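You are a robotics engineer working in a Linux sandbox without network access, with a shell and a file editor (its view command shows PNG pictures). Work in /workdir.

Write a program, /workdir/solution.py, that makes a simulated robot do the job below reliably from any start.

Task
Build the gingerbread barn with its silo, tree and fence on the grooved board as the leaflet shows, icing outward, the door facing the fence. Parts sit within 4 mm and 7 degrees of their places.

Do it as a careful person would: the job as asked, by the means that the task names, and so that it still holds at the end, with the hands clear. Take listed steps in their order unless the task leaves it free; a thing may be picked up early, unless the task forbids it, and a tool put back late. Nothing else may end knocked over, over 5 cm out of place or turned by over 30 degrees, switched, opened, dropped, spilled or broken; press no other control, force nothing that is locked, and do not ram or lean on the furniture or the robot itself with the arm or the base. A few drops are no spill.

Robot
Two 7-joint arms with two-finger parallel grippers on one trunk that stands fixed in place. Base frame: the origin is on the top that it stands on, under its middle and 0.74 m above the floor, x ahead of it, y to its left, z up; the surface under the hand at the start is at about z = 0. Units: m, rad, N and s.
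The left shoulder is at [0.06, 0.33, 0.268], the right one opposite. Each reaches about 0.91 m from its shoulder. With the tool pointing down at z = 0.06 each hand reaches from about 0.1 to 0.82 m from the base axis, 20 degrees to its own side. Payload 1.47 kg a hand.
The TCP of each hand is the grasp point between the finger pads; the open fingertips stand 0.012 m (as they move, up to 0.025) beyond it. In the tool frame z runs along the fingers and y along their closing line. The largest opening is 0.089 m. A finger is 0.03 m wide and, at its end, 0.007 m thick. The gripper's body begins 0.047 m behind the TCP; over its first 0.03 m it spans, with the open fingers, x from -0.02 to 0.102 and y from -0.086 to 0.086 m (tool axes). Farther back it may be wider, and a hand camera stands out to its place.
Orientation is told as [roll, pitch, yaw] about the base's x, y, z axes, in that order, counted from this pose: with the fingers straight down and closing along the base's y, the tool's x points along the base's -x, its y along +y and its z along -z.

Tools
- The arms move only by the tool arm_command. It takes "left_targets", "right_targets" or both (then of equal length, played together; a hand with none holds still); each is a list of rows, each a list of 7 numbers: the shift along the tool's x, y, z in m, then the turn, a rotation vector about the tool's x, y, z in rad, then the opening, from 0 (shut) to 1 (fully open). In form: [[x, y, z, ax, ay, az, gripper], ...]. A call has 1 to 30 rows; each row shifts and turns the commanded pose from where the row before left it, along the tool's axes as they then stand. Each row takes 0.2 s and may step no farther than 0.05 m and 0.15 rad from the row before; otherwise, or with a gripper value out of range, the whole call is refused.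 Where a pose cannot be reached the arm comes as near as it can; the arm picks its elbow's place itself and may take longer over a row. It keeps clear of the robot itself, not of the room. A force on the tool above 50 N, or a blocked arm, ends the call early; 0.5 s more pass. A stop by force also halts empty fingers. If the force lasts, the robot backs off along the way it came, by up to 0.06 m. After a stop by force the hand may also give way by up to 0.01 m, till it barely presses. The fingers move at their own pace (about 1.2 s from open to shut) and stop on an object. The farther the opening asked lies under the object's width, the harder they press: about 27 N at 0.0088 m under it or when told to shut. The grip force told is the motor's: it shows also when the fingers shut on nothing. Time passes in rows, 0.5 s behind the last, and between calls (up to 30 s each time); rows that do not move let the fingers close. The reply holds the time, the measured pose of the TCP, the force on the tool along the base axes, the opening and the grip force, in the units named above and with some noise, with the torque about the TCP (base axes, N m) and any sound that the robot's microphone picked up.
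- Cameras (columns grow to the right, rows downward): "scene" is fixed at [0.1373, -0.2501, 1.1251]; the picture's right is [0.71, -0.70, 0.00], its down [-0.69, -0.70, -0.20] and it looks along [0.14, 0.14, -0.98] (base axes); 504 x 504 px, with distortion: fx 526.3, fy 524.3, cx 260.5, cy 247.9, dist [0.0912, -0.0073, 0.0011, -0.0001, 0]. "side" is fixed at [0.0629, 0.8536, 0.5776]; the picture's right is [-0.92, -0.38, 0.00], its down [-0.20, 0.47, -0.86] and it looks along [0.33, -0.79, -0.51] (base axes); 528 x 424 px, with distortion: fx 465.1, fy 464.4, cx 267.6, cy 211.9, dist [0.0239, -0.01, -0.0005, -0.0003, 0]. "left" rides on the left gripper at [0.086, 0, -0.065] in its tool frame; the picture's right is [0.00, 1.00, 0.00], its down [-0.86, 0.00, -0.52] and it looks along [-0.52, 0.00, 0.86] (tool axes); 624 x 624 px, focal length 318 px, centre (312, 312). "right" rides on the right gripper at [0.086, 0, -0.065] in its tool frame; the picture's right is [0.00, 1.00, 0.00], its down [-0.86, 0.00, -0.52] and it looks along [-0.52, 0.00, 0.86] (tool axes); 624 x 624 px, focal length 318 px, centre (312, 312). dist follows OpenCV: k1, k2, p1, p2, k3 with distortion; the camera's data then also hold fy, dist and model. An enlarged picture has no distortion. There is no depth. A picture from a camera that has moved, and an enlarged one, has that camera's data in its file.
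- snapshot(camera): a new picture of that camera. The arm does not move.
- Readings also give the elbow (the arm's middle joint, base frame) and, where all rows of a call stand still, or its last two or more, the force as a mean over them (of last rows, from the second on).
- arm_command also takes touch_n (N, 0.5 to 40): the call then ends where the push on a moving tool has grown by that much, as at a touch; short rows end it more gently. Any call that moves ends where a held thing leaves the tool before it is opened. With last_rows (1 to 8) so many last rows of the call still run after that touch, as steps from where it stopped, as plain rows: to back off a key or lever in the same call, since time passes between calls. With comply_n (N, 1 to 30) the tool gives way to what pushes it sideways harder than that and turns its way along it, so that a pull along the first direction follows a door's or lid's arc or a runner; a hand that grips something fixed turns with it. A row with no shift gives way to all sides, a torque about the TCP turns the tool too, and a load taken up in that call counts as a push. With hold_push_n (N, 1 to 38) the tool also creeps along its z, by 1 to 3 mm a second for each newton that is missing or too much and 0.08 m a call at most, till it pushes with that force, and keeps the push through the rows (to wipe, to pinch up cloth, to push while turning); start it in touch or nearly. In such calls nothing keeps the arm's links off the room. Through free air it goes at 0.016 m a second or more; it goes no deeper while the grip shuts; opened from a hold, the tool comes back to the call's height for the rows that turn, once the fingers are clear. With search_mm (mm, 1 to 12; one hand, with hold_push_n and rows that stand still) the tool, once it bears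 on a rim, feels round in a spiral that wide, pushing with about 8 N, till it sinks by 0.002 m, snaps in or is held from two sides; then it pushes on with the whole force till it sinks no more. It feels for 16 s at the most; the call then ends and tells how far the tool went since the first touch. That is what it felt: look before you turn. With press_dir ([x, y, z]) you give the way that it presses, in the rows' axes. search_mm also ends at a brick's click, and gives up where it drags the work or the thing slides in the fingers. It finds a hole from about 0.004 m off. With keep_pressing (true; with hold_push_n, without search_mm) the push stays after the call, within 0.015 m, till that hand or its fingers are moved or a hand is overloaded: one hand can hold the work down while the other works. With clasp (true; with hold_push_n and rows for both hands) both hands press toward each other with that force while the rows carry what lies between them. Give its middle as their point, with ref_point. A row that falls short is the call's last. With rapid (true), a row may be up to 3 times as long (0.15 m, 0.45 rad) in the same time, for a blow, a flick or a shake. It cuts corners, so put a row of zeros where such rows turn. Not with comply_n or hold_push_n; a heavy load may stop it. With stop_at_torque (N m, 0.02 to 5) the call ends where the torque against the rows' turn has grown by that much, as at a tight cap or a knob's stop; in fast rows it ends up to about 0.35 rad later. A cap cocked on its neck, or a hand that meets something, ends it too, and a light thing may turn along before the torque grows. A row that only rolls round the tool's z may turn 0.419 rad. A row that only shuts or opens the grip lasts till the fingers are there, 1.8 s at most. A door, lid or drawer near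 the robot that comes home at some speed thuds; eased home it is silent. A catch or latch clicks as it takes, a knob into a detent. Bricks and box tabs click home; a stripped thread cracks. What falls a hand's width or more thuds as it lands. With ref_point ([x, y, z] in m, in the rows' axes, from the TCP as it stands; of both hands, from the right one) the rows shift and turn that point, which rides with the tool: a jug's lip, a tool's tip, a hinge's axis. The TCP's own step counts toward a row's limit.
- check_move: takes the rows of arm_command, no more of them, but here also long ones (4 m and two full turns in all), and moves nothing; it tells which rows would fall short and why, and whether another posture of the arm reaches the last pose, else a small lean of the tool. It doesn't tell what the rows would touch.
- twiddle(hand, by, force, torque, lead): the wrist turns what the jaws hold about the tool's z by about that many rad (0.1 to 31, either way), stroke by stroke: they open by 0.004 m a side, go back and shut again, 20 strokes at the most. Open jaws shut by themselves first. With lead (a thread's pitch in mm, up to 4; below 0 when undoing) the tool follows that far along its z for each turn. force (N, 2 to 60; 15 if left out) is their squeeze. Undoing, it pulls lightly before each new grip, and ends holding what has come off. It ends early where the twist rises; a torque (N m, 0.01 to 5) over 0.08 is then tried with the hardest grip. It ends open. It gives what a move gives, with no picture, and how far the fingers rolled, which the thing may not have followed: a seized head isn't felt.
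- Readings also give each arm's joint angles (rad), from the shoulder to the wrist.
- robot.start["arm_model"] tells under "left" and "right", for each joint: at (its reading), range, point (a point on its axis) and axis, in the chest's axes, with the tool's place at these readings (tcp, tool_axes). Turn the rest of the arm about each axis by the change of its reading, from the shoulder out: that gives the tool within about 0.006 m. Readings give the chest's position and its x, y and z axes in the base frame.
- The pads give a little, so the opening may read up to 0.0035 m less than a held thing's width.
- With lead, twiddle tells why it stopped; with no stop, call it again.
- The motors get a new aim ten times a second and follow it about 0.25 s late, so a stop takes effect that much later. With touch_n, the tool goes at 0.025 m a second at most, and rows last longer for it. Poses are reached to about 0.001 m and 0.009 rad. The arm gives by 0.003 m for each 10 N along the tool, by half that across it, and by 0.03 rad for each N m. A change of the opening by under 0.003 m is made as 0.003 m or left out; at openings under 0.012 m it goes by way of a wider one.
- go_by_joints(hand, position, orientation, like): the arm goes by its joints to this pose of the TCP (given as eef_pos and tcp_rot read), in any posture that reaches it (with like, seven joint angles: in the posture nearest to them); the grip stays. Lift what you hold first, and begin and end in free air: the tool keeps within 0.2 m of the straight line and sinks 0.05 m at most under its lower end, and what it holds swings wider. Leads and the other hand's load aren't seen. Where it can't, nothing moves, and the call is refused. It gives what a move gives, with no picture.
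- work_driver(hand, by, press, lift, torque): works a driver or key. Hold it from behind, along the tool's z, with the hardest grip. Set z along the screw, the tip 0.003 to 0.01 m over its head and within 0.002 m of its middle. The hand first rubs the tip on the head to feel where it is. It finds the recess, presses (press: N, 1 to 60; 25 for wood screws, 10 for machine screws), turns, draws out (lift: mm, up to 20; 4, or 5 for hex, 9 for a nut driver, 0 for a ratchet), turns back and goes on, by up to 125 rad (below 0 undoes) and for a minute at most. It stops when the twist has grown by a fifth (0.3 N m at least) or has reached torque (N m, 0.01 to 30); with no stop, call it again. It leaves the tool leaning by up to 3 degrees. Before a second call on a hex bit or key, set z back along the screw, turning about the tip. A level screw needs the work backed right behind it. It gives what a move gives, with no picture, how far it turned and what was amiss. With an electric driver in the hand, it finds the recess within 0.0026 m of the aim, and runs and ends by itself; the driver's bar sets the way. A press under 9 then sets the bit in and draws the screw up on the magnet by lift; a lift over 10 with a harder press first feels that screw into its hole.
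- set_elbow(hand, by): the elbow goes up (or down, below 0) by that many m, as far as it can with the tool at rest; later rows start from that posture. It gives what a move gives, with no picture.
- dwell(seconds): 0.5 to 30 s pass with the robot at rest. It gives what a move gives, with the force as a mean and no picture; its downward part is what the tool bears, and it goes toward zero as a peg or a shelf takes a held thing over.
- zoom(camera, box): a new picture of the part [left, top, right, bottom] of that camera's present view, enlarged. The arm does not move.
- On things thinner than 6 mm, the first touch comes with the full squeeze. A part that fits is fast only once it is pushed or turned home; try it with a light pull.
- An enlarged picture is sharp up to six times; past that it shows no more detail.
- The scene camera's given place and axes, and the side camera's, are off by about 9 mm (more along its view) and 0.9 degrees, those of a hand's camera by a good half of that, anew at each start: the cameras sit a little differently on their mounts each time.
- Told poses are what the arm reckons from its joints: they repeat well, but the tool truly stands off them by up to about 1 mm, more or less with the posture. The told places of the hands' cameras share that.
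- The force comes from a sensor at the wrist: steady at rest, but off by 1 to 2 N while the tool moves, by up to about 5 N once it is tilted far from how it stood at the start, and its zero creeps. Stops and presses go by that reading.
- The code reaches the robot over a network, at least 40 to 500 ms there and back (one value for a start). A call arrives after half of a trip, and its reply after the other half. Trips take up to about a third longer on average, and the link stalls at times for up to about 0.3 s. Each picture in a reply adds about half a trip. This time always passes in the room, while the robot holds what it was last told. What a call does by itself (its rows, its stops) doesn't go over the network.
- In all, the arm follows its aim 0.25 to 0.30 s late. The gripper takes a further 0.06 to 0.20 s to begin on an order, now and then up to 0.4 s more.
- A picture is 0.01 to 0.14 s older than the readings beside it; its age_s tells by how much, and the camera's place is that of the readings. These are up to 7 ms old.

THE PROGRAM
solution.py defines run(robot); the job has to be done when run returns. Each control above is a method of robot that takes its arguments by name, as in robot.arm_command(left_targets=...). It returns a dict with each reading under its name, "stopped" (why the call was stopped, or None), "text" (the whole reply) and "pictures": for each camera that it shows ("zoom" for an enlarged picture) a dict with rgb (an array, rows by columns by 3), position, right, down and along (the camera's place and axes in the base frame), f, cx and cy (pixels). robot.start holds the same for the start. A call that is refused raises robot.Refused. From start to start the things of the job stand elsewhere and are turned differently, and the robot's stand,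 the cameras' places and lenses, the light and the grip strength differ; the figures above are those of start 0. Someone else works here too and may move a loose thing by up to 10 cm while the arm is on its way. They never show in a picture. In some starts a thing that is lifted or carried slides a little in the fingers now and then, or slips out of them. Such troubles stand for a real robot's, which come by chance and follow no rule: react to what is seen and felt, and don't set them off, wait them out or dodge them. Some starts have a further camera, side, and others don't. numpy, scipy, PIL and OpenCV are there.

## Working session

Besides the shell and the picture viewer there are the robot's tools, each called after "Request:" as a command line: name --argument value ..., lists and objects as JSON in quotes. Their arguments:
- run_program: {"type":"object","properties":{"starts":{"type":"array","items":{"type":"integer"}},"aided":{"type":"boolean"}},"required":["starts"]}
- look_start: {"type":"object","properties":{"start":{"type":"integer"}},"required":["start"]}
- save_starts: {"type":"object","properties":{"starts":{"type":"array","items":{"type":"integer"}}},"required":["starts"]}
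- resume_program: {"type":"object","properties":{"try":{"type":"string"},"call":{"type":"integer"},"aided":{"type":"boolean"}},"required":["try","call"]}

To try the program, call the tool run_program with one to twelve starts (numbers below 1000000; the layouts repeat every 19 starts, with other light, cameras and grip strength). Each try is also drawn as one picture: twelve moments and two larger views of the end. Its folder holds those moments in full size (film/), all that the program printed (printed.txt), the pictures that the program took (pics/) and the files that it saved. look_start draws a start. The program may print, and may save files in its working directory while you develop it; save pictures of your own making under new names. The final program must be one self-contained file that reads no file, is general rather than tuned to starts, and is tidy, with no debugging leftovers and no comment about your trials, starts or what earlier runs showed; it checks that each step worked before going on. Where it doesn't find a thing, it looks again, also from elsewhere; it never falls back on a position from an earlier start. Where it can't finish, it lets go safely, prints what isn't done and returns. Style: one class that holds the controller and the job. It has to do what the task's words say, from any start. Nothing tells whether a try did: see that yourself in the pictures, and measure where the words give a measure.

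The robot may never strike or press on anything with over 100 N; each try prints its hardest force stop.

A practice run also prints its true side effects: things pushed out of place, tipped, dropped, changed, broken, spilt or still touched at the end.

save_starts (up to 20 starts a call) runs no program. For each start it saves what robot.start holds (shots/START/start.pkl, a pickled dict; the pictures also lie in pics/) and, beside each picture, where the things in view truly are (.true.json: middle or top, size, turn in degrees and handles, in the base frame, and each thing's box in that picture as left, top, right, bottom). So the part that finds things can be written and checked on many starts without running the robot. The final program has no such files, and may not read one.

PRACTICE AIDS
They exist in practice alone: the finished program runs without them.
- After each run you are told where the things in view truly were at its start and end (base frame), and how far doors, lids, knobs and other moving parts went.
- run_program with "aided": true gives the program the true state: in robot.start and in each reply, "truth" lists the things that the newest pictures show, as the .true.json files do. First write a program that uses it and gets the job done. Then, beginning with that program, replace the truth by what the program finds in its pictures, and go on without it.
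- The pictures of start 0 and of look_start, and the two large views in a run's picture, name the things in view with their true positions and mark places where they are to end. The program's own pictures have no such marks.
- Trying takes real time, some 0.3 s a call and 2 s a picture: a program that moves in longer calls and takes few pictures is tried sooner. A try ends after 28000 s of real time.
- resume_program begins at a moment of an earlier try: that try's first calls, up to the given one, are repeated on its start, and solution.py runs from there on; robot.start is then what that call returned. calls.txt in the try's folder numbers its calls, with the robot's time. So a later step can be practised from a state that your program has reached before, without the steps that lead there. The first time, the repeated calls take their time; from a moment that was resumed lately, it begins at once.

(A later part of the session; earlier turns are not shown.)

```bash
cd /workdir && sed -n 660,960p dev/main.py; cat dev/debug.py; cat dev/mk.sh
```

```text
            side = 1 if part.name == "window gable" else -1
            return seat(spot(x, y + side * (GABLE_OFFSET + 0.1), FLOOR, (1 + side) * 90 * DEG), 12)
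        if part.kind == "fence":
            return seat(spot(*FENCE_PLACE, FLOOR), 12, (0, 180))
        if part.kind == "tree":
            return seat(spot(*TREE_PLACE, FLOOR), 12, (0, 180))
        if part.kind == "silo":
            return seat(spot(*SILO_PLACE, FLOOR), 12, range(0, 360, 30))
        if part.kind == "dome":
            top = apply(built("silo")[0], (0, 0, 0.086)) / MM
            return seat(spot(top[0], top[1], FLOOR + 86 - 6.8), 7, range(0, 360, 30))
        gables = built("gable")
        ridge = np.mean([apply(pose, (0, 0, 0.06)) for pose in gables], axis=0) / MM
        if part.kind == "stick":
            return seat(spot(ridge[0], y, FLOOR + PEAK + 6.2), 8, (0, 180))
        free = [s for s in (-1, 1) if all(s * (pose[0, 3] - x * MM) < 0 for pose in built(part.kind))]
        if part.kind == "wall":
            return [s for side in free for s in seat(spot(x + side * WALL_OFFSET, ridge[1], FLOOR, side * 90 * DEG), 62)]
        slopes = [spot(ridge[0], y, FLOOR + PEAK, (1 - side) * 90 * DEG, PITCH) @ spot(35.6) for side in free]
        return [s for pose in slopes for s in seat(pose, 7, (0, 180), pose[:3, 2], -0.002 * pose[:3, 0])]

    def stations(self, part):
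        """Where the part can stand for a while: free slots of the racks, the rest, or free spots of the table."""
        if part.kind == "stick":
            places = [(t, spot(z=20)) for t in self.things if t.kind == "rest"]
        elif part.kind in PLATES + ("fence",):
            places = [(t, spot(0, y, RACK_FLOOR)) for t in self.things if t.kind == "rack" for y in RACK_SLOTS]
        else:
            places = [(None, spot(x, y)) for x in range(150, 460, 75) for y in range(-300, 301, 75)]
        stations = [SimpleNamespace(base=base, pose=pose @ spot(yaw=turn * DEG), depth=0.012 if base else 0.004,
                                    out=UP, lead=0 * UP) for base, pose in places for turn in (0, 180)]
        return [s for s in stations if self.room(part.shape, self.where(s), (part, s.base)) > 0.015]

    @staticmethod
    def where(seat):
        return seat.pose if seat.base is None else seat.base.pose @ seat.pose

    # ------------------------------------------------------------------ planning

    def room(self, shape, pose, ignored):
        """The least room between a shape at this pose and the things about, but for the ignored ones."""
        skin = apply(pose, shape.skin)
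        least = max(self.headroom(skin), 0.0015)
        for thing in self.things:
            if thing.pose is not None and not any(thing is other for other in ignored):
                local = apply(inv(thing.pose), skin)
                near = norm(local - thing.shape.middle, axis=1) < thing.shape.radius + 0.03
                if near.any():
                    edges = apply(inv(pose) @ thing.pose, thing.shape.points[::3])
                    least = min(least, gap(thing.shape, local[near]).min(), gap(shape, edges).min())
        return least

    def squeeze_cost(self, tool, opening, part, least):
        """A cost for how near the hand comes to the table and to anything but the part."""
        hand = self.hand_model(opening)
        skin = apply(tool, hand.skin)
        room = min(skin[:, 2].min(), self.room(hand, tool, (part,)))
        return 3 * ramp(room, 0.012, 0) + 12 * ramp(self.headroom(skin), 0.03, -0.09) + 100 * (room < least)

    def strain(self, hand, tool):
        """A rough cost for how awkward a pose is for an arm."""
        wrist_place = apply(tool, (0, 0, -0.247))[:2]
        radius = norm(wrist_place - self.shoulder[hand])
        other = norm(wrist_place - self.shoulder[HANDS[1 - HANDS.index(hand)]])
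        turn = abs(wrap(heading(tool) - self.azimuth(hand, tool)))
        return (3 * ramp(radius, 0.26, 0.2) + 3 * ramp(radius, 0.55, 0.8) + 2 * ramp(other, 0.24, 0.14)
                + 1.5 * ramp(turn, 0.6, 0) + 6 * (1 + tool[2, 2]) + 100 * (not 0.19 < radius < 0.76 or other < 0.12))

    def hover(self, goal, seat):
        axes = self.where(seat) @ inv(seat.pose)
        return frame(axes[:3, :3] @ seat.out * (seat.depth + 0.016)) @ goal

    def options(self, part, pose, seats):
        """Every hand, grasp and seat that may take the part from this pose, the easiest first."""
        options, cramped = [], {}
        for grasp in self.grasps(part.kind):
            take = pose @ grasp.pose
            cost = grasp.cost + self.squeeze_cost(take, grasp.opening, part, 0.001)
            for seat, hand in product(seats, HANDS) if cost < 50 else []:
                put = self.where(seat) @ grasp.pose
                wrists = [(heading(p) - self.azimuth(hand, p)) % (2 * np.pi) for p in (take, put)]
                effort = self.strain(hand, take) + self.strain(hand, put) + 0.15 * abs(wrists[1] - wrists[0])
                key = tuple(np.round(put, 3).ravel())
                if effort < 50 and key not in cramped:
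                    cramped[key] = self.squeeze_cost(put, grasp.width + 8, part, -0.004 * (part.kind == "stick"))
                options.append(SimpleNamespace(cost=cost + effort + cramped.get(key, 0), hand=hand, grasp=grasp,
                                               seat=seat, take=take, put=put))
        return sorted((o for o in options if o.cost < 50), key=lambda o: o.cost)

    def choose(self, part, options):
        """The first of the options that its arm can follow all the way, or None."""
        for hand in dict.fromkeys(o.hand for o in options):
            self.make_room(hand)
            for tried, option in enumerate([o for o in options if o.hand == hand][:16]):
                if self.fly(hand, *self.post_over(hand, option.take)):
                    there, wrist = self.route(hand, self.tool(hand), option.take, self.wrist(hand))
                    cargo = apply(inv(option.grasp.pose), part.shape.corners)
                    onward, _ = self.route(hand, option.take, self.hover(option.put, option.seat), wrist, cargo)
                    if self.can_reach(hand, there + onward + [option.put]):
                        self.note("plan", part.name, hand, tried, option.cost, option.grasp.cost * 20)
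                        return option
        return None

    def plan(self, part):
        """A way to bring the part to its seat, or else to a station from which its seat is easier to get to."""
        seats = self.seats(part)
        option = self.choose(part, self.options(part, part.pose, seats))
        if option is None:
            relays = []
            part.stays.append(part.pose)
            for station in self.stations(part):
                second = self.options(part, self.where(station), seats)
                moves_on = all(norm(self.where(station) - pose) > 0.03 for pose in part.stays)
                for first in self.options(part, part.pose, [station])[:4] if second and moves_on else []:
                    first.cost += second[0].cost
                    relays.append(first)
            option = self.choose(part, sorted(relays, key=lambda o: o.cost))
        if option is None:
            raise Trouble(f"no hand can take the {part.name} to its place")
        return option

    # ------------------------------------------------------------------ handling

    def squeeze(self, hand, part, grasp):
        """Shuts the fingers gently on the part; grips anew where they came down on it too hard."""
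        for tried in range(3):
            if tried:
                self.set_opening(hand, grasp.opening)
            self.set_opening(hand, grasp.width - grasp.squeeze + 0.2 * tried)
            force = self.readings[hand + "_grasp_force"]
            self.note("gripped", part.name, self.opening(hand), force)
            if force < 16:
                break
        if abs(self.opening(hand) - grasp.width) > 3 or force < 2:
            raise Trouble(f"the fingers missed the {part.name}")

    def pick(self, hand, part, grasp):
        """Looks at the part from just above it, grips it and makes sure that it is held."""
        self.grip[hand] = grasp.opening * MM / FULL_OPENING
        back = fingertip(grasp.opening) + 45 - apply(inv(grasp.pose), part.shape.corners)[:, 2].min() / MM
        above, views = part.pose @ grasp.pose @ spot(z=-back), []
        self.travel(hand, above)
        for side in (-1, 1) if part.kind in PLATES else ():
            aside = frame(0.03 * UP) @ above @ spot(-50, 110 * side)
            way = [frame(0.03 * UP) @ above, aside]
            if not views and self.squeeze_cost(aside, grasp.opening, part, 0.02) < 1 and self.can_reach(hand, way):
                self.move(hand, way)
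                views.append(self.look(hand, self.corners(part)))
                self.move(hand, [way[0], above])
        if not self.refine(views + [self.look(hand, self.corners(part))], part):
            raise Trouble(f"the {part.name} is not where it was")
        take = part.pose @ grasp.pose
        self.move(hand, [take @ spot(z=35 - back)])
        self.move(hand, [take], 0.005, touch_n=6)
        held = inv(self.tool(hand)) @ part.pose
        self.squeeze(hand, part, grasp)
        if part.kind in PLATES:
            skew = np.cross(held[:3, 1] * np.sign(held[1, 1]), (0, 1, 0))
            held = frame(turn=skew) @ held
            held[1, 3] = 0
        part.held, part.grasp, part.base, part.seat, part.pose = held, grasp, None, None, None
        self.load[hand] = part
        self.move(hand, [frame(0.02 * UP) @ self.tool(hand)], 0.01)

    def look_at_load(self, hand, seat):
        """Measures how the part lies in the fingers and, in the same picture, where its seat is."""
        part, target = self.load[hand], self.where(seat)
        if self.opening(hand) < part.grasp.width - 2 and self.readings[hand + "_grasp_force"] < 2:
            raise Trouble(f"the {part.name} slipped out")
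        view = self.look(hand, np.vstack([apply(self.tool(hand), self.cargo(hand)), target[:3, 3]]), 0.01)
        guess = view.tool @ part.held
        if part.kind in PLATES:
            spread, pivot = [1e-5, 2e-4, 1e-5, 0.003, 1e-5, 0.003, 0.1], view.tool @ spot(86, 0, -65)
        else:
            spread, pivot = [0.003, 0.0007, 0.003, 0.01, 0.06, 0.01, 0.1], view.tool @ spot(z=12)
        pose, support = self.fit([view], part, guess, spread, 0.004, pivot)
        self.note("in hand", part.name, support, (pose[:3, 3] - guess[:3, 3]) @ view.tool[:3, :3],
                  turn_of(pose @ inv(guess)) @ view.tool[:3, :3])
        part.pose = pose if support > 0.6 else guess
        part.held = inv(view.tool) @ part.pose
        if seat.base is not None:
            pose, support = self.fit([view], seat.base, seat.base.pose, [0.001, 0.001] + [1e-5] * 3 + [0.003, 1e-4],
                                     0.002, frame(target[:3, 3]))
            self.note("near seat", support, (pose @ seat.pose)[:3, 3] - target[:3, 3])
            if support > 0.4:
                self.shift(seat.base, pose)

    def place(self, hand, seat):
        """Lines the held part up over its seat and lowers it till it bears on the bottom."""
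        part = self.load[hand]

        def over():
            return self.hover(self.where(seat) @ inv(part.held), seat)

        def level_goal(height, aside=(0, 0)):
            """The tool as it is turned now, with the part's foot that high over the seat."""
            pose = self.tool(hand)
            foot = apply(self.where(seat), (*aside, 0)) + lead * (height > 0.0025)
            pose[:3, 3] += foot + height * out - (pose @ part.held)[:3, 3]
            return pose

        axes = (self.where(seat) @ inv(seat.pose))[:3, :3]
        out, lead = axes @ seat.out, axes @ seat.lead
        self.travel(hand, frame(0.025 * out) @ over())
        if seat.base is not None and not self.refine([self.look(hand, self.corners(seat.base))], seat.base, 0.004):
            raise Trouble(f"the {seat.base.name} is not where it was")
        self.look_at_load(hand, seat)
        self.move(hand, [frame(0.015 * out) @ over(), over()], 0.004, touch_n=5)
        grid = [(i + j / 2, j * 0.87) for i in range(-3, 4) for j in range(-3, 4)]
        grid = np.array(sorted(grid, key=lambda p: np.hypot(p[0], 1.2 * p[1]))[:19]) * MM
        for tried, aside in enumerate(grid * (0.7 if part.kind == "silo" else 1.1)):
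            self.look_at_load(hand, seat)
            if norm(turn_of(over() @ inv(self.tool(hand))) * (0.3, 0.3, 1)) > 0.004:
                self.move(hand, [frame(0.006 * out) @ over() @ frame(turn=(0.03, 0, 0)), frame(0.006 * out) @ over(),
                                 over()])
                self.look_at_load(hand, seat)
            stops = [(seat.depth + 0.007, 0.003), (seat.depth + 0.002, 0.002), (seat.depth - 0.003, 0.0006)]
            stops += [(0.016, 0.003)] * (seat.depth > 0.03) + [(-0.004, 0.001)]
            rows, last = [], self.tool(hand)
            for height, step in stops:
                rows += self.rows(hand, [level_goal(height, aside)], step, start=last)
                last = level_goal(height, aside)
            stopped = self.send(hand, rows, touch_n=2)
            height = (self.tool(hand)[:3, 3] - level_goal(0)[:3, 3]) @ out
            self.note("lowered", part.name, tried, bool(stopped), height * 1000, aside,
                      (self.tool(hand)[:3, 3] - level_goal(0)[:3, 3]) @ self.where(seat)[:3, :3])
            if height < 0.0035:
                part.pose, part.base = self.where(seat), seat.base
                part.seat = seat if seat.base is self.board else None
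                return
            self.move(hand, [frame(out * (seat.depth + 0.014 - height)) @ self.tool(hand)])
        raise Trouble(f"the {part.name} does not go in")

    def release(self, hand, grasp, seat):
        self.set_opening(hand, grasp.width + 8)
        self.load[hand] = None
        away = unit(self.hover(np.eye(4), seat)[:3, 3])
        self.move(hand, [frame(away * 0.07) @ self.tool(hand)], 0.015)

    def inspect(self, hand, part):
        """Measures a part in its seat; gives how far it is off, in m and rad."""
        view = self.look(hand, np.vstack([self.corners(part), apply(part.pose, [(0, 0, -0.02)])]), 0.02)
        self.refine([view], self.board, 0.002)
        give = 0.1 if part.kind in PLATES else 1e-4
        pose, support = self.fit([view], part, part.pose, [0.001, 0.001, 0.0005, 0.02, 0.005, 0.02, give], 0.004)
        error = inv(self.where(part.seat)) @ pose
        self.note("inspect", part.name, support, error[:3, 3], turn_of(error))
        if support > 0.5:
            part.pose = pose

    def install(self, part):
        for _ in range(3):
            option = self.plan(part)
            self.pick(option.hand, part, option.grasp)
            self.place(option.hand, option.seat)
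            self.release(option.hand, option.grasp, option.seat)
            if part.seat:
                return self.inspect(option.hand, part)
        raise Trouble(f"the {part.name} does not get to its place")

    def overview(self):
        """Pictures of the whole table: from both hands, high up and all round, and from the fixed camera."""
        views = []
        for hand in HANDS:
            self.grip[hand] = 0.2
            self.climb(hand)
        for hand in HANDS:
            self.make_room(hand)
            for azimuth, radius, wrist in LOOKOUTS:
                if self.fly(hand, SIDES[hand] * azimuth * DEG, radius, 0.47, SIDES[hand] * wrist % 360 * DEG):
                    views.append(self.look(hand))
        height, width = self.robot.start["pictures"]["scene"]["rgb"].shape[:2]
        picture = self.robot.zoom(camera="scene", box=[0, 0, width, height])["pictures"]["zoom"]
        pose = frame(picture["position"])
        pose[:3, :3] = np.c_[picture["right"], picture["down"], picture["along"]]
        return views + [self.make_view(picture, pose)]

    def build(self):
        self.survey()
        for hand in HANDS:
            self.calibrate(hand)
        for name in ORDER:
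            for part in [t for t in self.things if t.name == name]:
                self.install(part)
        for hand in HANDS:
            self.park(hand)


def run(robot):
    BarnBuilder(robot).build()


import pickle, time, traceback, sys
np.set_printoptions(precision=2, suppress=True, linewidth=200)
KINDS = {"grooved cake board": "board", "door gable": "gable", "window gable": "gable", "gingerbread wall": "wall", "gingerbread roof": "roof",
         "peppermint stick": "stick", "gingerbread silo": "silo", "candy dome": "dome", "gingerbread tree": "tree", "gingerbread fence": "fence", "biscuit rest": "rack", "candy rest": "rest"}
LOG = []
QUIET = False


def log(*words):
    LOG.append(" ".join(map(str, words)))
    if len(LOG) % 10 == 0: flush()


def flush():
    open("log.txt", "w").write("\n".join(LOG) + "\n")


class Spy:
    def __init__(self, robot):
        self.r = robot; self.start = robot.start; self.Refused = robot.Refused; self.n = 0; self.seen = []; self.last = None
    def __getattr__(self, name):
        def call(**kw):
            self.n += 1
            r = getattr(self.r, name)(**kw)
            if r.get("pictures"): self.last = list(r["pictures"].values())[0]; self.seen = r.get("truth") or []
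            extra = [l for l in r["text"].split("\n") if not l.startswith(("left_", "right_", "chest", "t:")) and "allow a turn" not in l and "every row" not in l and "times; it has" not in l and l.strip() and "as much as was asked" not in l]
            if extra and name not in ("snapshot", "zoom"): log(f"   [{self.n} {name}]", " | ".join(extra)[:230])
            return r
        return call


class Debug(BarnBuilder):
    def note(self, *words):
        def f(w):
            if isinstance(w, (float, np.floating)): return f"{w:.4g}"
            if isinstance(w, np.ndarray): return str(w * 1000)
            if isinstance(w, tuple): return str(np.array(w) * 1000)
            return str(w)
        log(f"[{self.robot.n} t={self.readings['t']}]", *map(f, words))
    def send(self, hand, rows, **o):
        before = self.readings[hand + "_grasp_force"], self.opening(hand)
        r = super().send(hand, rows, **o)
        now = self.readings[hand + "_grasp_force"], self.opening(hand)
        if self.load[hand] is not None and rows[-1][6] == getattr(self, "_g", None) and (abs(now[0] - before[0]) > 2.5 or abs(now[1] - before[1]) > 0.9): log(f"[{self.robot.n}] GRIP CHANGED", before, now)
        self._g = rows[-1][6]
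        q = self.readings[hand + '_joint angles']
        if abs(q[2]) > 0.6 and len(rows) > 8: log(f'[{self.robot.n}] swivel', hand, np.array(q), np.array(self.readings[hand + '_elbow']))
        return r
    def dump(self, v):
        hand = v.hand
        state = [(t.name, t.kind, t.pose, t.held, bool(t.seat)) for t in self.things]
        pickle.dump(dict(pic={k: x for k, x in self.robot.last.items() if k != "rgb"}, pose=v.pose, tool=getattr(v, "tool", None), hand=hand, opening=hand and self.opening(hand), things=state, truth=self.robot.seen,
                         load=[i for i, t in enumerate(self.things) if hand and t is self.load[hand]], n=self.robot.n, mount=self.mount, table=self.table), open(f"view{self.robot.n:04d}.pkl", "wb"))
    def make_view(self, *a):
        v = super().make_view(*a)
        self.dump(v)
        return v
    def look(self, hand, *a, **k):
        v = super().look(hand, *a, **k)
        self.dump(v)
        p = self.load[hand]
        if p is not None and self.robot.seen:
            mine = apply(v.tool @ p.held, p.shape.middle)
            c = [t for t in self.robot.seen if KINDS.get(t["name"]) == p.kind]
            if c:
                t = min(c, key=lambda t: norm(t["centre"] - mine))
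                log("      truth-in-hand", (t["centre"] - mine) @ v.tool[:3, :3] * 1000, "yaw", round(wrap(t["yaw"] * DEG - heading(v.tool @ p.held)) / DEG, 1), "tilt", t["tilt"], "open", round(self.opening(hand), 1))
        return v


def from_truth(self, truth):
    def pose_of(t):
        kind = KINDS[t["name"]]
        z = 20 if kind == "stick" else t["foot_top_z"][0] / MM
        return spot(t["centre"][0] / MM, t["centre"][1] / MM, z, (t["yaw"] + (90 if kind == "rest" else 0)) * DEG)
    cells = np.stack(np.meshgrid(*map(np.arange, MAP_SIZE), indexing="ij"), -1) * MAP_CELL + MAP_ORIGIN
    for t in truth:
        kind = KINDS.get(t["name"])
        if kind:
            if not any(u.kind == kind and norm(u.pose[:2, 3] - t["centre"][:2]) < 0.02 for u in self.things):
                self.add(t["name"] if kind == "gable" else kind, kind, pose_of(t))
            continue
        a, b, c = t["size"]; yaw = t["yaw"] * DEG
        u, v = np.moveaxis((cells - t["centre"][:2]) @ [[np.cos(yaw), -np.sin(yaw)], [np.sin(yaw), np.cos(yaw)]], -1, 0)
        h = (abs(u) < a / 2 + 0.005) * (v < b / 2) * np.clip((v + b / 2) / (0.65 * b), 0, 1) * c if "leaflet" in t["name"] else (np.hypot(u, v) < a / 2 + 0.005) * c
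        self.heights = np.maximum(self.heights, h)
    self.board = [t for t in self.things if t.kind == "board"][0]
    for t in list(self.things):
        for kind, base, z in (("stick", "rest", 20), ("wall", "rack", 6)):
            if t.kind == kind and not any(u.kind == base and norm(u.pose[:2, 3] - t.pose[:2, 3]) < 0.03 for u in self.things): self.add(base, base, t.pose @ spot(z=-z))
    for t in self.things:
        base = "rest" if t.kind == "stick" else "rack" if t.kind in PLATES + ("fence",) else None
        if base: t.base = min([u for u in self.things if u.kind == base], key=lambda u: norm(u.pose[:3, 3] - t.pose[:3, 3]))


class Aided(Debug):
    def survey(self):
        self.all_truth = list(self.robot.start["truth"])
        self.overview()
        from_truth(self, self.all_truth[::-1])
        log(sorted(t.name for t in self.things))
    def dump(self, v):
        if self.board is None: self.all_truth += self.robot.seen
        super().dump(v)


def run(robot, cls=None):
    spy = Spy(robot)
    b = None
    try:
        b = (cls or MODE)(spy)
        b.build()
    except Exception as e:
        log(traceback.format_exc())
        print("EXC", repr(e)[:100])
    log("cpu", time.process_time())
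    flush()
    print("seated", sum(bool(t.seat) for t in b.things), "hops", sum("lowered" in l for l in LOG), [l[:70] for l in LOG if l.startswith(("TROUBLE", "  MOVED")) or "GRIP CH" in l or "NOT DONE" in l][:4])


class Resuming:
    """Goes on from a state that an earlier run saved at the start of an install."""
    def __init__(self, robot):
        state = pickle.load(open(RESUME, "rb"))
        now = robot.start; robot.start = state.pop("start")
        super().__init__(robot)
        self.__dict__.update(state); self.readings.update(now)
    def survey(self): pass
    def calibrate(self, hand): pass


class Resumed(Resuming, Aided): pass


def _install(self, part, inner=BarnBuilder.install):
    if part.seat: return
    state = {k: v for k, v in self.__dict__.items() if k not in ("robot", "hand_shapes")}
    state["start"] = {k: v for k, v in self.robot.start.items()}
    pickle.dump(state, open(f"state{self.robot.n:04d}_{part.name.replace(' ', '_')}.pkl", "wb"))
    for attempt in range(3):
        try:
            return inner(self, part)
        except Trouble as e:
            log("TROUBLE", self.robot.n, e, {h: (self.opening(h), self.readings[h + "_grasp_force"]) for h in HANDS})
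            truth = {}
            for cam in ("scene", "left", "right"):
                for t in self.robot.snapshot(camera=cam).get("truth", []): truth[(t["name"], tuple(t["centre"]))] = t
            moved = False
            for t in truth.values():
                mine = [u for u in self.things if u.kind == KINDS.get(t["name"]) and u.pose is not None]
                if not mine: continue
                u = min(mine, key=lambda u: norm(apply(u.pose, u.shape.middle) - t["centre"]))
                d = t["centre"] - apply(u.pose, u.shape.middle)
                if norm(d) > 0.005:
                    log("  MOVED", t["name"], d * 1000, t["centre"], "yaw", t["yaw"], "was", round(heading(u.pose) / DEG), "tilt", t["tilt"])
                    if not u.seat and t["tilt"] in (0, 90 * (u.kind == "stick")):
                        moved = True
                        u.pose = spot(t["centre"][0] / MM, t["centre"][1] / MM, u.pose[2, 3] / MM, (t["yaw"] + (90 if u.kind == "rest" else 0)) * DEG)
            if any(self.load.values()): raise
            if not moved:
                if part.kind in ("gable", "silo"): raise
                return
Aided.install = _install
#!/bin/bash
# mk.sh MODE [extra file]
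cd /workdir; cat dev/main.py dev/debug.py $2 > solution.py; echo "MODE = $1" >> solution.py; python3 -m py_compile solution.py
```

Request:
run_program --starts '[1,4]' --aided true

```text
start 1: the program ran to its end; ended at 326 s after 201 calls; force stops 0; side effects: none; picture: runs/029_start1/film.png
truly, at the start (base frame, m): grooved cake board middle [0.203, 0.157, 0.01], turned 86.0 degrees; door gable middle [0.395, 0.346, 0.055], turned -100.0 degrees; window gable middle [0.418, -0.079, 0.055], turned -114.0 degrees; gingerbread wall middle [0.344, 0.355, 0.034], turned -100.0 degrees; gingerbread roof middle [0.198, 0.504, 0.012], turned -140.0 degrees; gingerbread wall middle [0.371, -0.059, 0.034], turned -114.0 degrees; gingerbread roof middle [0.133, -0.126, 0.012], turned -164.0 degrees; peppermint stick middle [0.485, 0.44, 0.02], turned -174.0 degrees; gingerbread silo middle [0.392, -0.193, 0.043], turned 122.0 degrees; candy dome middle [0.21, -0.274, 0.015], turned 164.0 degrees; gingerbread tree middle [0.323, -0.038, 0.044], turned -114.0 degrees; gingerbread fence middle [0.293, 0.365, 0.025], turned -100.0 degrees; biscuit rest middle [0.344, 0.355, 0.009], turned -100.0 degrees; biscuit rest middle [0.371, -0.059, 0.009], turned -114.0 degrees; gingerbread leaflet middle [0.585, 0.146, 0.133], turned -92.0 degrees; candy rest middle [0.485, 0.44, 0.01], turned -84.0 degrees
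truly, at the end (base frame, m): grooved cake board middle [0.203, 0.157, 0.01], turned 86.0 degrees; door gable middle [0.223, 0.118, 0.057], turned 86.0 degrees; window gable middle [0.129, 0.124, 0.057], turned -94.0 degrees; gingerbread wall middle [0.344, 0.355, 0.034], turned -100.0 degrees; gingerbread roof middle [0.198, 0.504, 0.012], turned -140.0 degrees; gingerbread wall middle [0.386, -0.027, 0.021], turned -90.0 degrees; gingerbread roof middle [0.133, -0.126, 0.012], turned -164.0 degrees; peppermint stick middle [0.485, 0.44, 0.02], turned -174.0 degrees; gingerbread silo middle [0.392, -0.193, 0.043], turned 122.0 degrees; candy dome middle [0.21, -0.274, 0.015], turned 164.0 degrees; gingerbread tree middle [0.323, -0.038, 0.044], turned -114.0 degrees; gingerbread fence middle [0.293, 0.365, 0.025], turned -100.0 degrees; biscuit rest middle [0.371, -0.059, 0.009], turned -114.0 degrees; gingerbread leaflet middle [0.585, 0.146, 0.133], turned -92.0 degrees; mixing bowl middle [0.585, -0.35, 0.058], turned -90.0 degrees; biscuit rest middle [0.344, 0.355, 0.009], turned -100.0 degrees
EXC Trouble('the right hand did not arrive (stopped in row 6 (right hand): the held thing left the tool;
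seated 2 hops 4 ['[198] GRIP CHANGED (5.2, 6.0) (0.1, 5.3)', 'TROUBLE 198 the right hand did not arrive (stopped in row 6 (right han', '  MOVED gingerbread wall [  42.   -382.    -13.05] [0.386, -0.027, 0.0']

start 4: the program ran to its end; ended at 740 s after 450 calls; force stops 0; side effects: none; picture: runs/029_start4/film.png
truly, at the start (base frame, m): grooved cake board middle [0.291, 0.204, 0.01], turned 87.0 degrees; door gable middle [0.405, 0.432, 0.055], turned -96.0 degrees; window gable middle [0.286, -0.052, 0.055], turned -124.0 degrees; gingerbread wall middle [0.354, 0.437, 0.034], turned -96.0 degrees; gingerbread roof middle [0.276, 0.613, 0.012], turned -6.0 degrees; gingerbread wall middle [0.243, -0.023, 0.034], turned -124.0 degrees; gingerbread roof middle [0.366, -0.241, 0.012], turned 25.0 degrees; peppermint stick middle [0.393, 0.617, 0.02], turned -154.0 degrees; gingerbread silo middle [0.471, -0.077, 0.043], turned 55.0 degrees; candy dome middle [0.227, -0.263, 0.015], turned 147.0 degrees; gingerbread tree middle [0.199, 0.006, 0.044], turned -124.0 degrees; gingerbread fence middle [0.302, 0.442, 0.025], turned -96.0 degrees; gingerbread leaflet middle [0.609, 0.198, 0.133], turned -97.0 degrees; mixing bowl middle [0.585, -0.3, 0.058], turned -90.0 degrees; biscuit rest middle [0.243, -0.023, 0.009], turned -124.0 degrees; biscuit rest middle [0.354, 0.437, 0.009], turned -96.0 degrees
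truly, at the end (base frame, m): grooved cake board middle [0.291, 0.204, 0.01], turned 87.0 degrees; door gable middle [0.312, 0.165, 0.057], turned 86.0 degrees; window gable middle [0.218, 0.171, 0.057], turned -93.0 degrees; gingerbread wall middle [0.268, 0.209, 0.036], turned 177.0 degrees; gingerbread roof middle [0.267, 0.203, 0.092], turned -94.0 degrees; gingerbread wall middle [0.263, 0.126, 0.036], turned -3.0 degrees; gingerbread roof middle [0.263, 0.133, 0.092], turned 86.0 degrees; peppermint stick middle [0.265, 0.168, 0.113], turned 86.0 degrees; gingerbread silo middle [0.25, 0.281, 0.051], turned -23.0 degrees; candy dome middle [0.25, 0.28, 0.102], turned 84.0 degrees; gingerbread tree middle [0.336, 0.278, 0.046], turned -93.0 degrees; gingerbread fence middle [0.361, 0.163, 0.027], turned -93.0 degrees
seated 11 hops 24 []
```

```bash
cd /workdir && cut -c1-220 runs/029_start1/log.txt | tail -60
```

```text
[118 t=193.9] near seat 0.8407 [-0.04 -0.28 -0.  ]
[119 t=197.0] lowered window gable 0 True 12.65 [0. 0.] [-0.64 -0.05 12.65]
      truth-in-hand [-0.25  0.88  2.94] yaw 0.4 tilt 1 open 6.0
[121 t=198.3] in hand window gable 0.8116 [0.   0.07 0.  ] [-0.93  0.    0.9 ]
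[121 t=198.3] near seat 0.8533 [-0.16  0.58 -0.  ]
[122 t=201.2] lowered window gable 1 True 13.16 [-1.1  0. ] [-0.33  0.36 13.16]
      truth-in-hand [ 0.31 -0.11  2.84] yaw 0.5 tilt 1 open 6.0
[124 t=202.5] in hand window gable 0.8714 [ 0.   -0.04  0.  ] [-0.33  0.    0.73]
[124 t=202.5] near seat 0.8206 [ 0.17 -0.38 -0.  ]
[125 t=208.2] lowered window gable 2 True 2.76 [1.1 0. ] [ 0.89 -0.14  2.76]
[129 t=212.5] refine board 0.7719 [-0.01  0.12 -0.18] [ 3.15 -0.34 -0.34]
[129 t=212.5] inspect window gable 0.9239 [ 0.11  0.12 -0.17] [ 4.13 -0.01  2.27]
[137 t=228.5] plan door gable left 0 0.3121 0
[144 t=237.6] refine door gable 0.9886 [-0.09  0.38 -0.33] [-0.62 -1.76 -2.84]
[148 t=245.4] gripped door gable 6 25.5
[152 t=251.1] gripped door gable 6 26.3
[156 t=256.0] gripped door gable 6.5 6
      truth-in-hand [-0.16 -0.16 -0.03] yaw 0.2 tilt 0 open 6.5
[161 t=266.0] refine board 0.788 [-0.4  -0.31 -0.3 ] [2.29 2.66 0.69]
      truth-in-hand [-0.16 -0.16 -0.03] yaw 0.2 tilt 0 open 6.5
[162 t=266.0] in hand door gable 0.9294 [ 0.    0.22 -0.  ] [-2.42  0.    1.17]
[162 t=266.0] near seat 0.8662 [-0.05  0.14 -0.  ]
      truth-in-hand [-0.95 -0.3  -0.23] yaw 0.3 tilt 0 open 6.5
[164 t=269.2] in hand door gable 0.9176 [-0.    0.06 -0.  ] [-1.51  0.    1.23]
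[164 t=269.2] near seat 0.744 [ 0.02 -0.16 -0.  ]
[165 t=275.5] lowered door gable 0 True 0.4638 [0. 0.] [ 0.31 -0.44  0.46]
[169 t=280.1] refine board 0.8048 [-0.27 -0.48  0.66] [-2.47  2.06 -2.52]
[169 t=280.1] inspect door gable 0.9022 [ 0.65 -0.13  0.01] [ 3.73 -0.1   3.55]
[176 t=294.9] plan wall right 0 0.3003 0
[183 t=304.8] refine wall 0.9829 [-0.21  0.88  0.24] [-0.28  0.38  8.3 ]
[187 t=311.4] gripped wall 6 23.5
[191 t=316.8] gripped wall 5.6 26.8
[195 t=321.9] gripped wall 6 5
   [198 arm_command] stopped in row 6 (right hand): the held thing left the tool; the commanded pose is now the measured one
[198] GRIP CHANGED (5.2, 6.0) (0.1, 5.3)
TROUBLE 198 the right hand did not arrive (stopped in row 6 (right hand): the held thing left the tool; the commanded pose is now the measured one) {'left': (14.9, 0.1), 'right': (5.3, 0.1)}
  MOVED gingerbread wall [  42.   -382.    -13.05] [0.386, -0.027, 0.021] yaw -90.0 was -100 tilt 90
Traceback (most recent call last):
  File "solution.py", line 1063, in run
    b.build()
    ~~~~~~~^^
  File "solution.py", line 943, in build
    self.install(part)
    ~~~~~~~~~~~~^^^^^^
  File "solution.py", line 1093, in _install
    return inner(self, part)
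  File "solution.py", line 914, in install
    self.place(option.hand, option.seat)
    ~~~~~~~~~~^^^^^^^^^^^^^^^^^^^^^^^^^^
  File "solution.py", line 863, in place
    self.travel(hand, frame(0.025 * out) @ over())
    ~~~~~~~~~~~^^^^^^^^^^^^^^^^^^^^^^^^^^^^^^^^^^^
  File "solution.py", line 398, in travel
    self.move(hand, way)
    ~~~~~~~~~^^^^^^^^^^^
  File "solution.py", line 276, in move
    raise Trouble(f"the {hand} hand did not arrive ({stopped or 'out of reach'})")
<run_path>.Trouble: the right hand did not arrive (stopped in row 6 (right hand): the held thing left the tool; the commanded pose is now the measured one)

cpu 4.876444139
```

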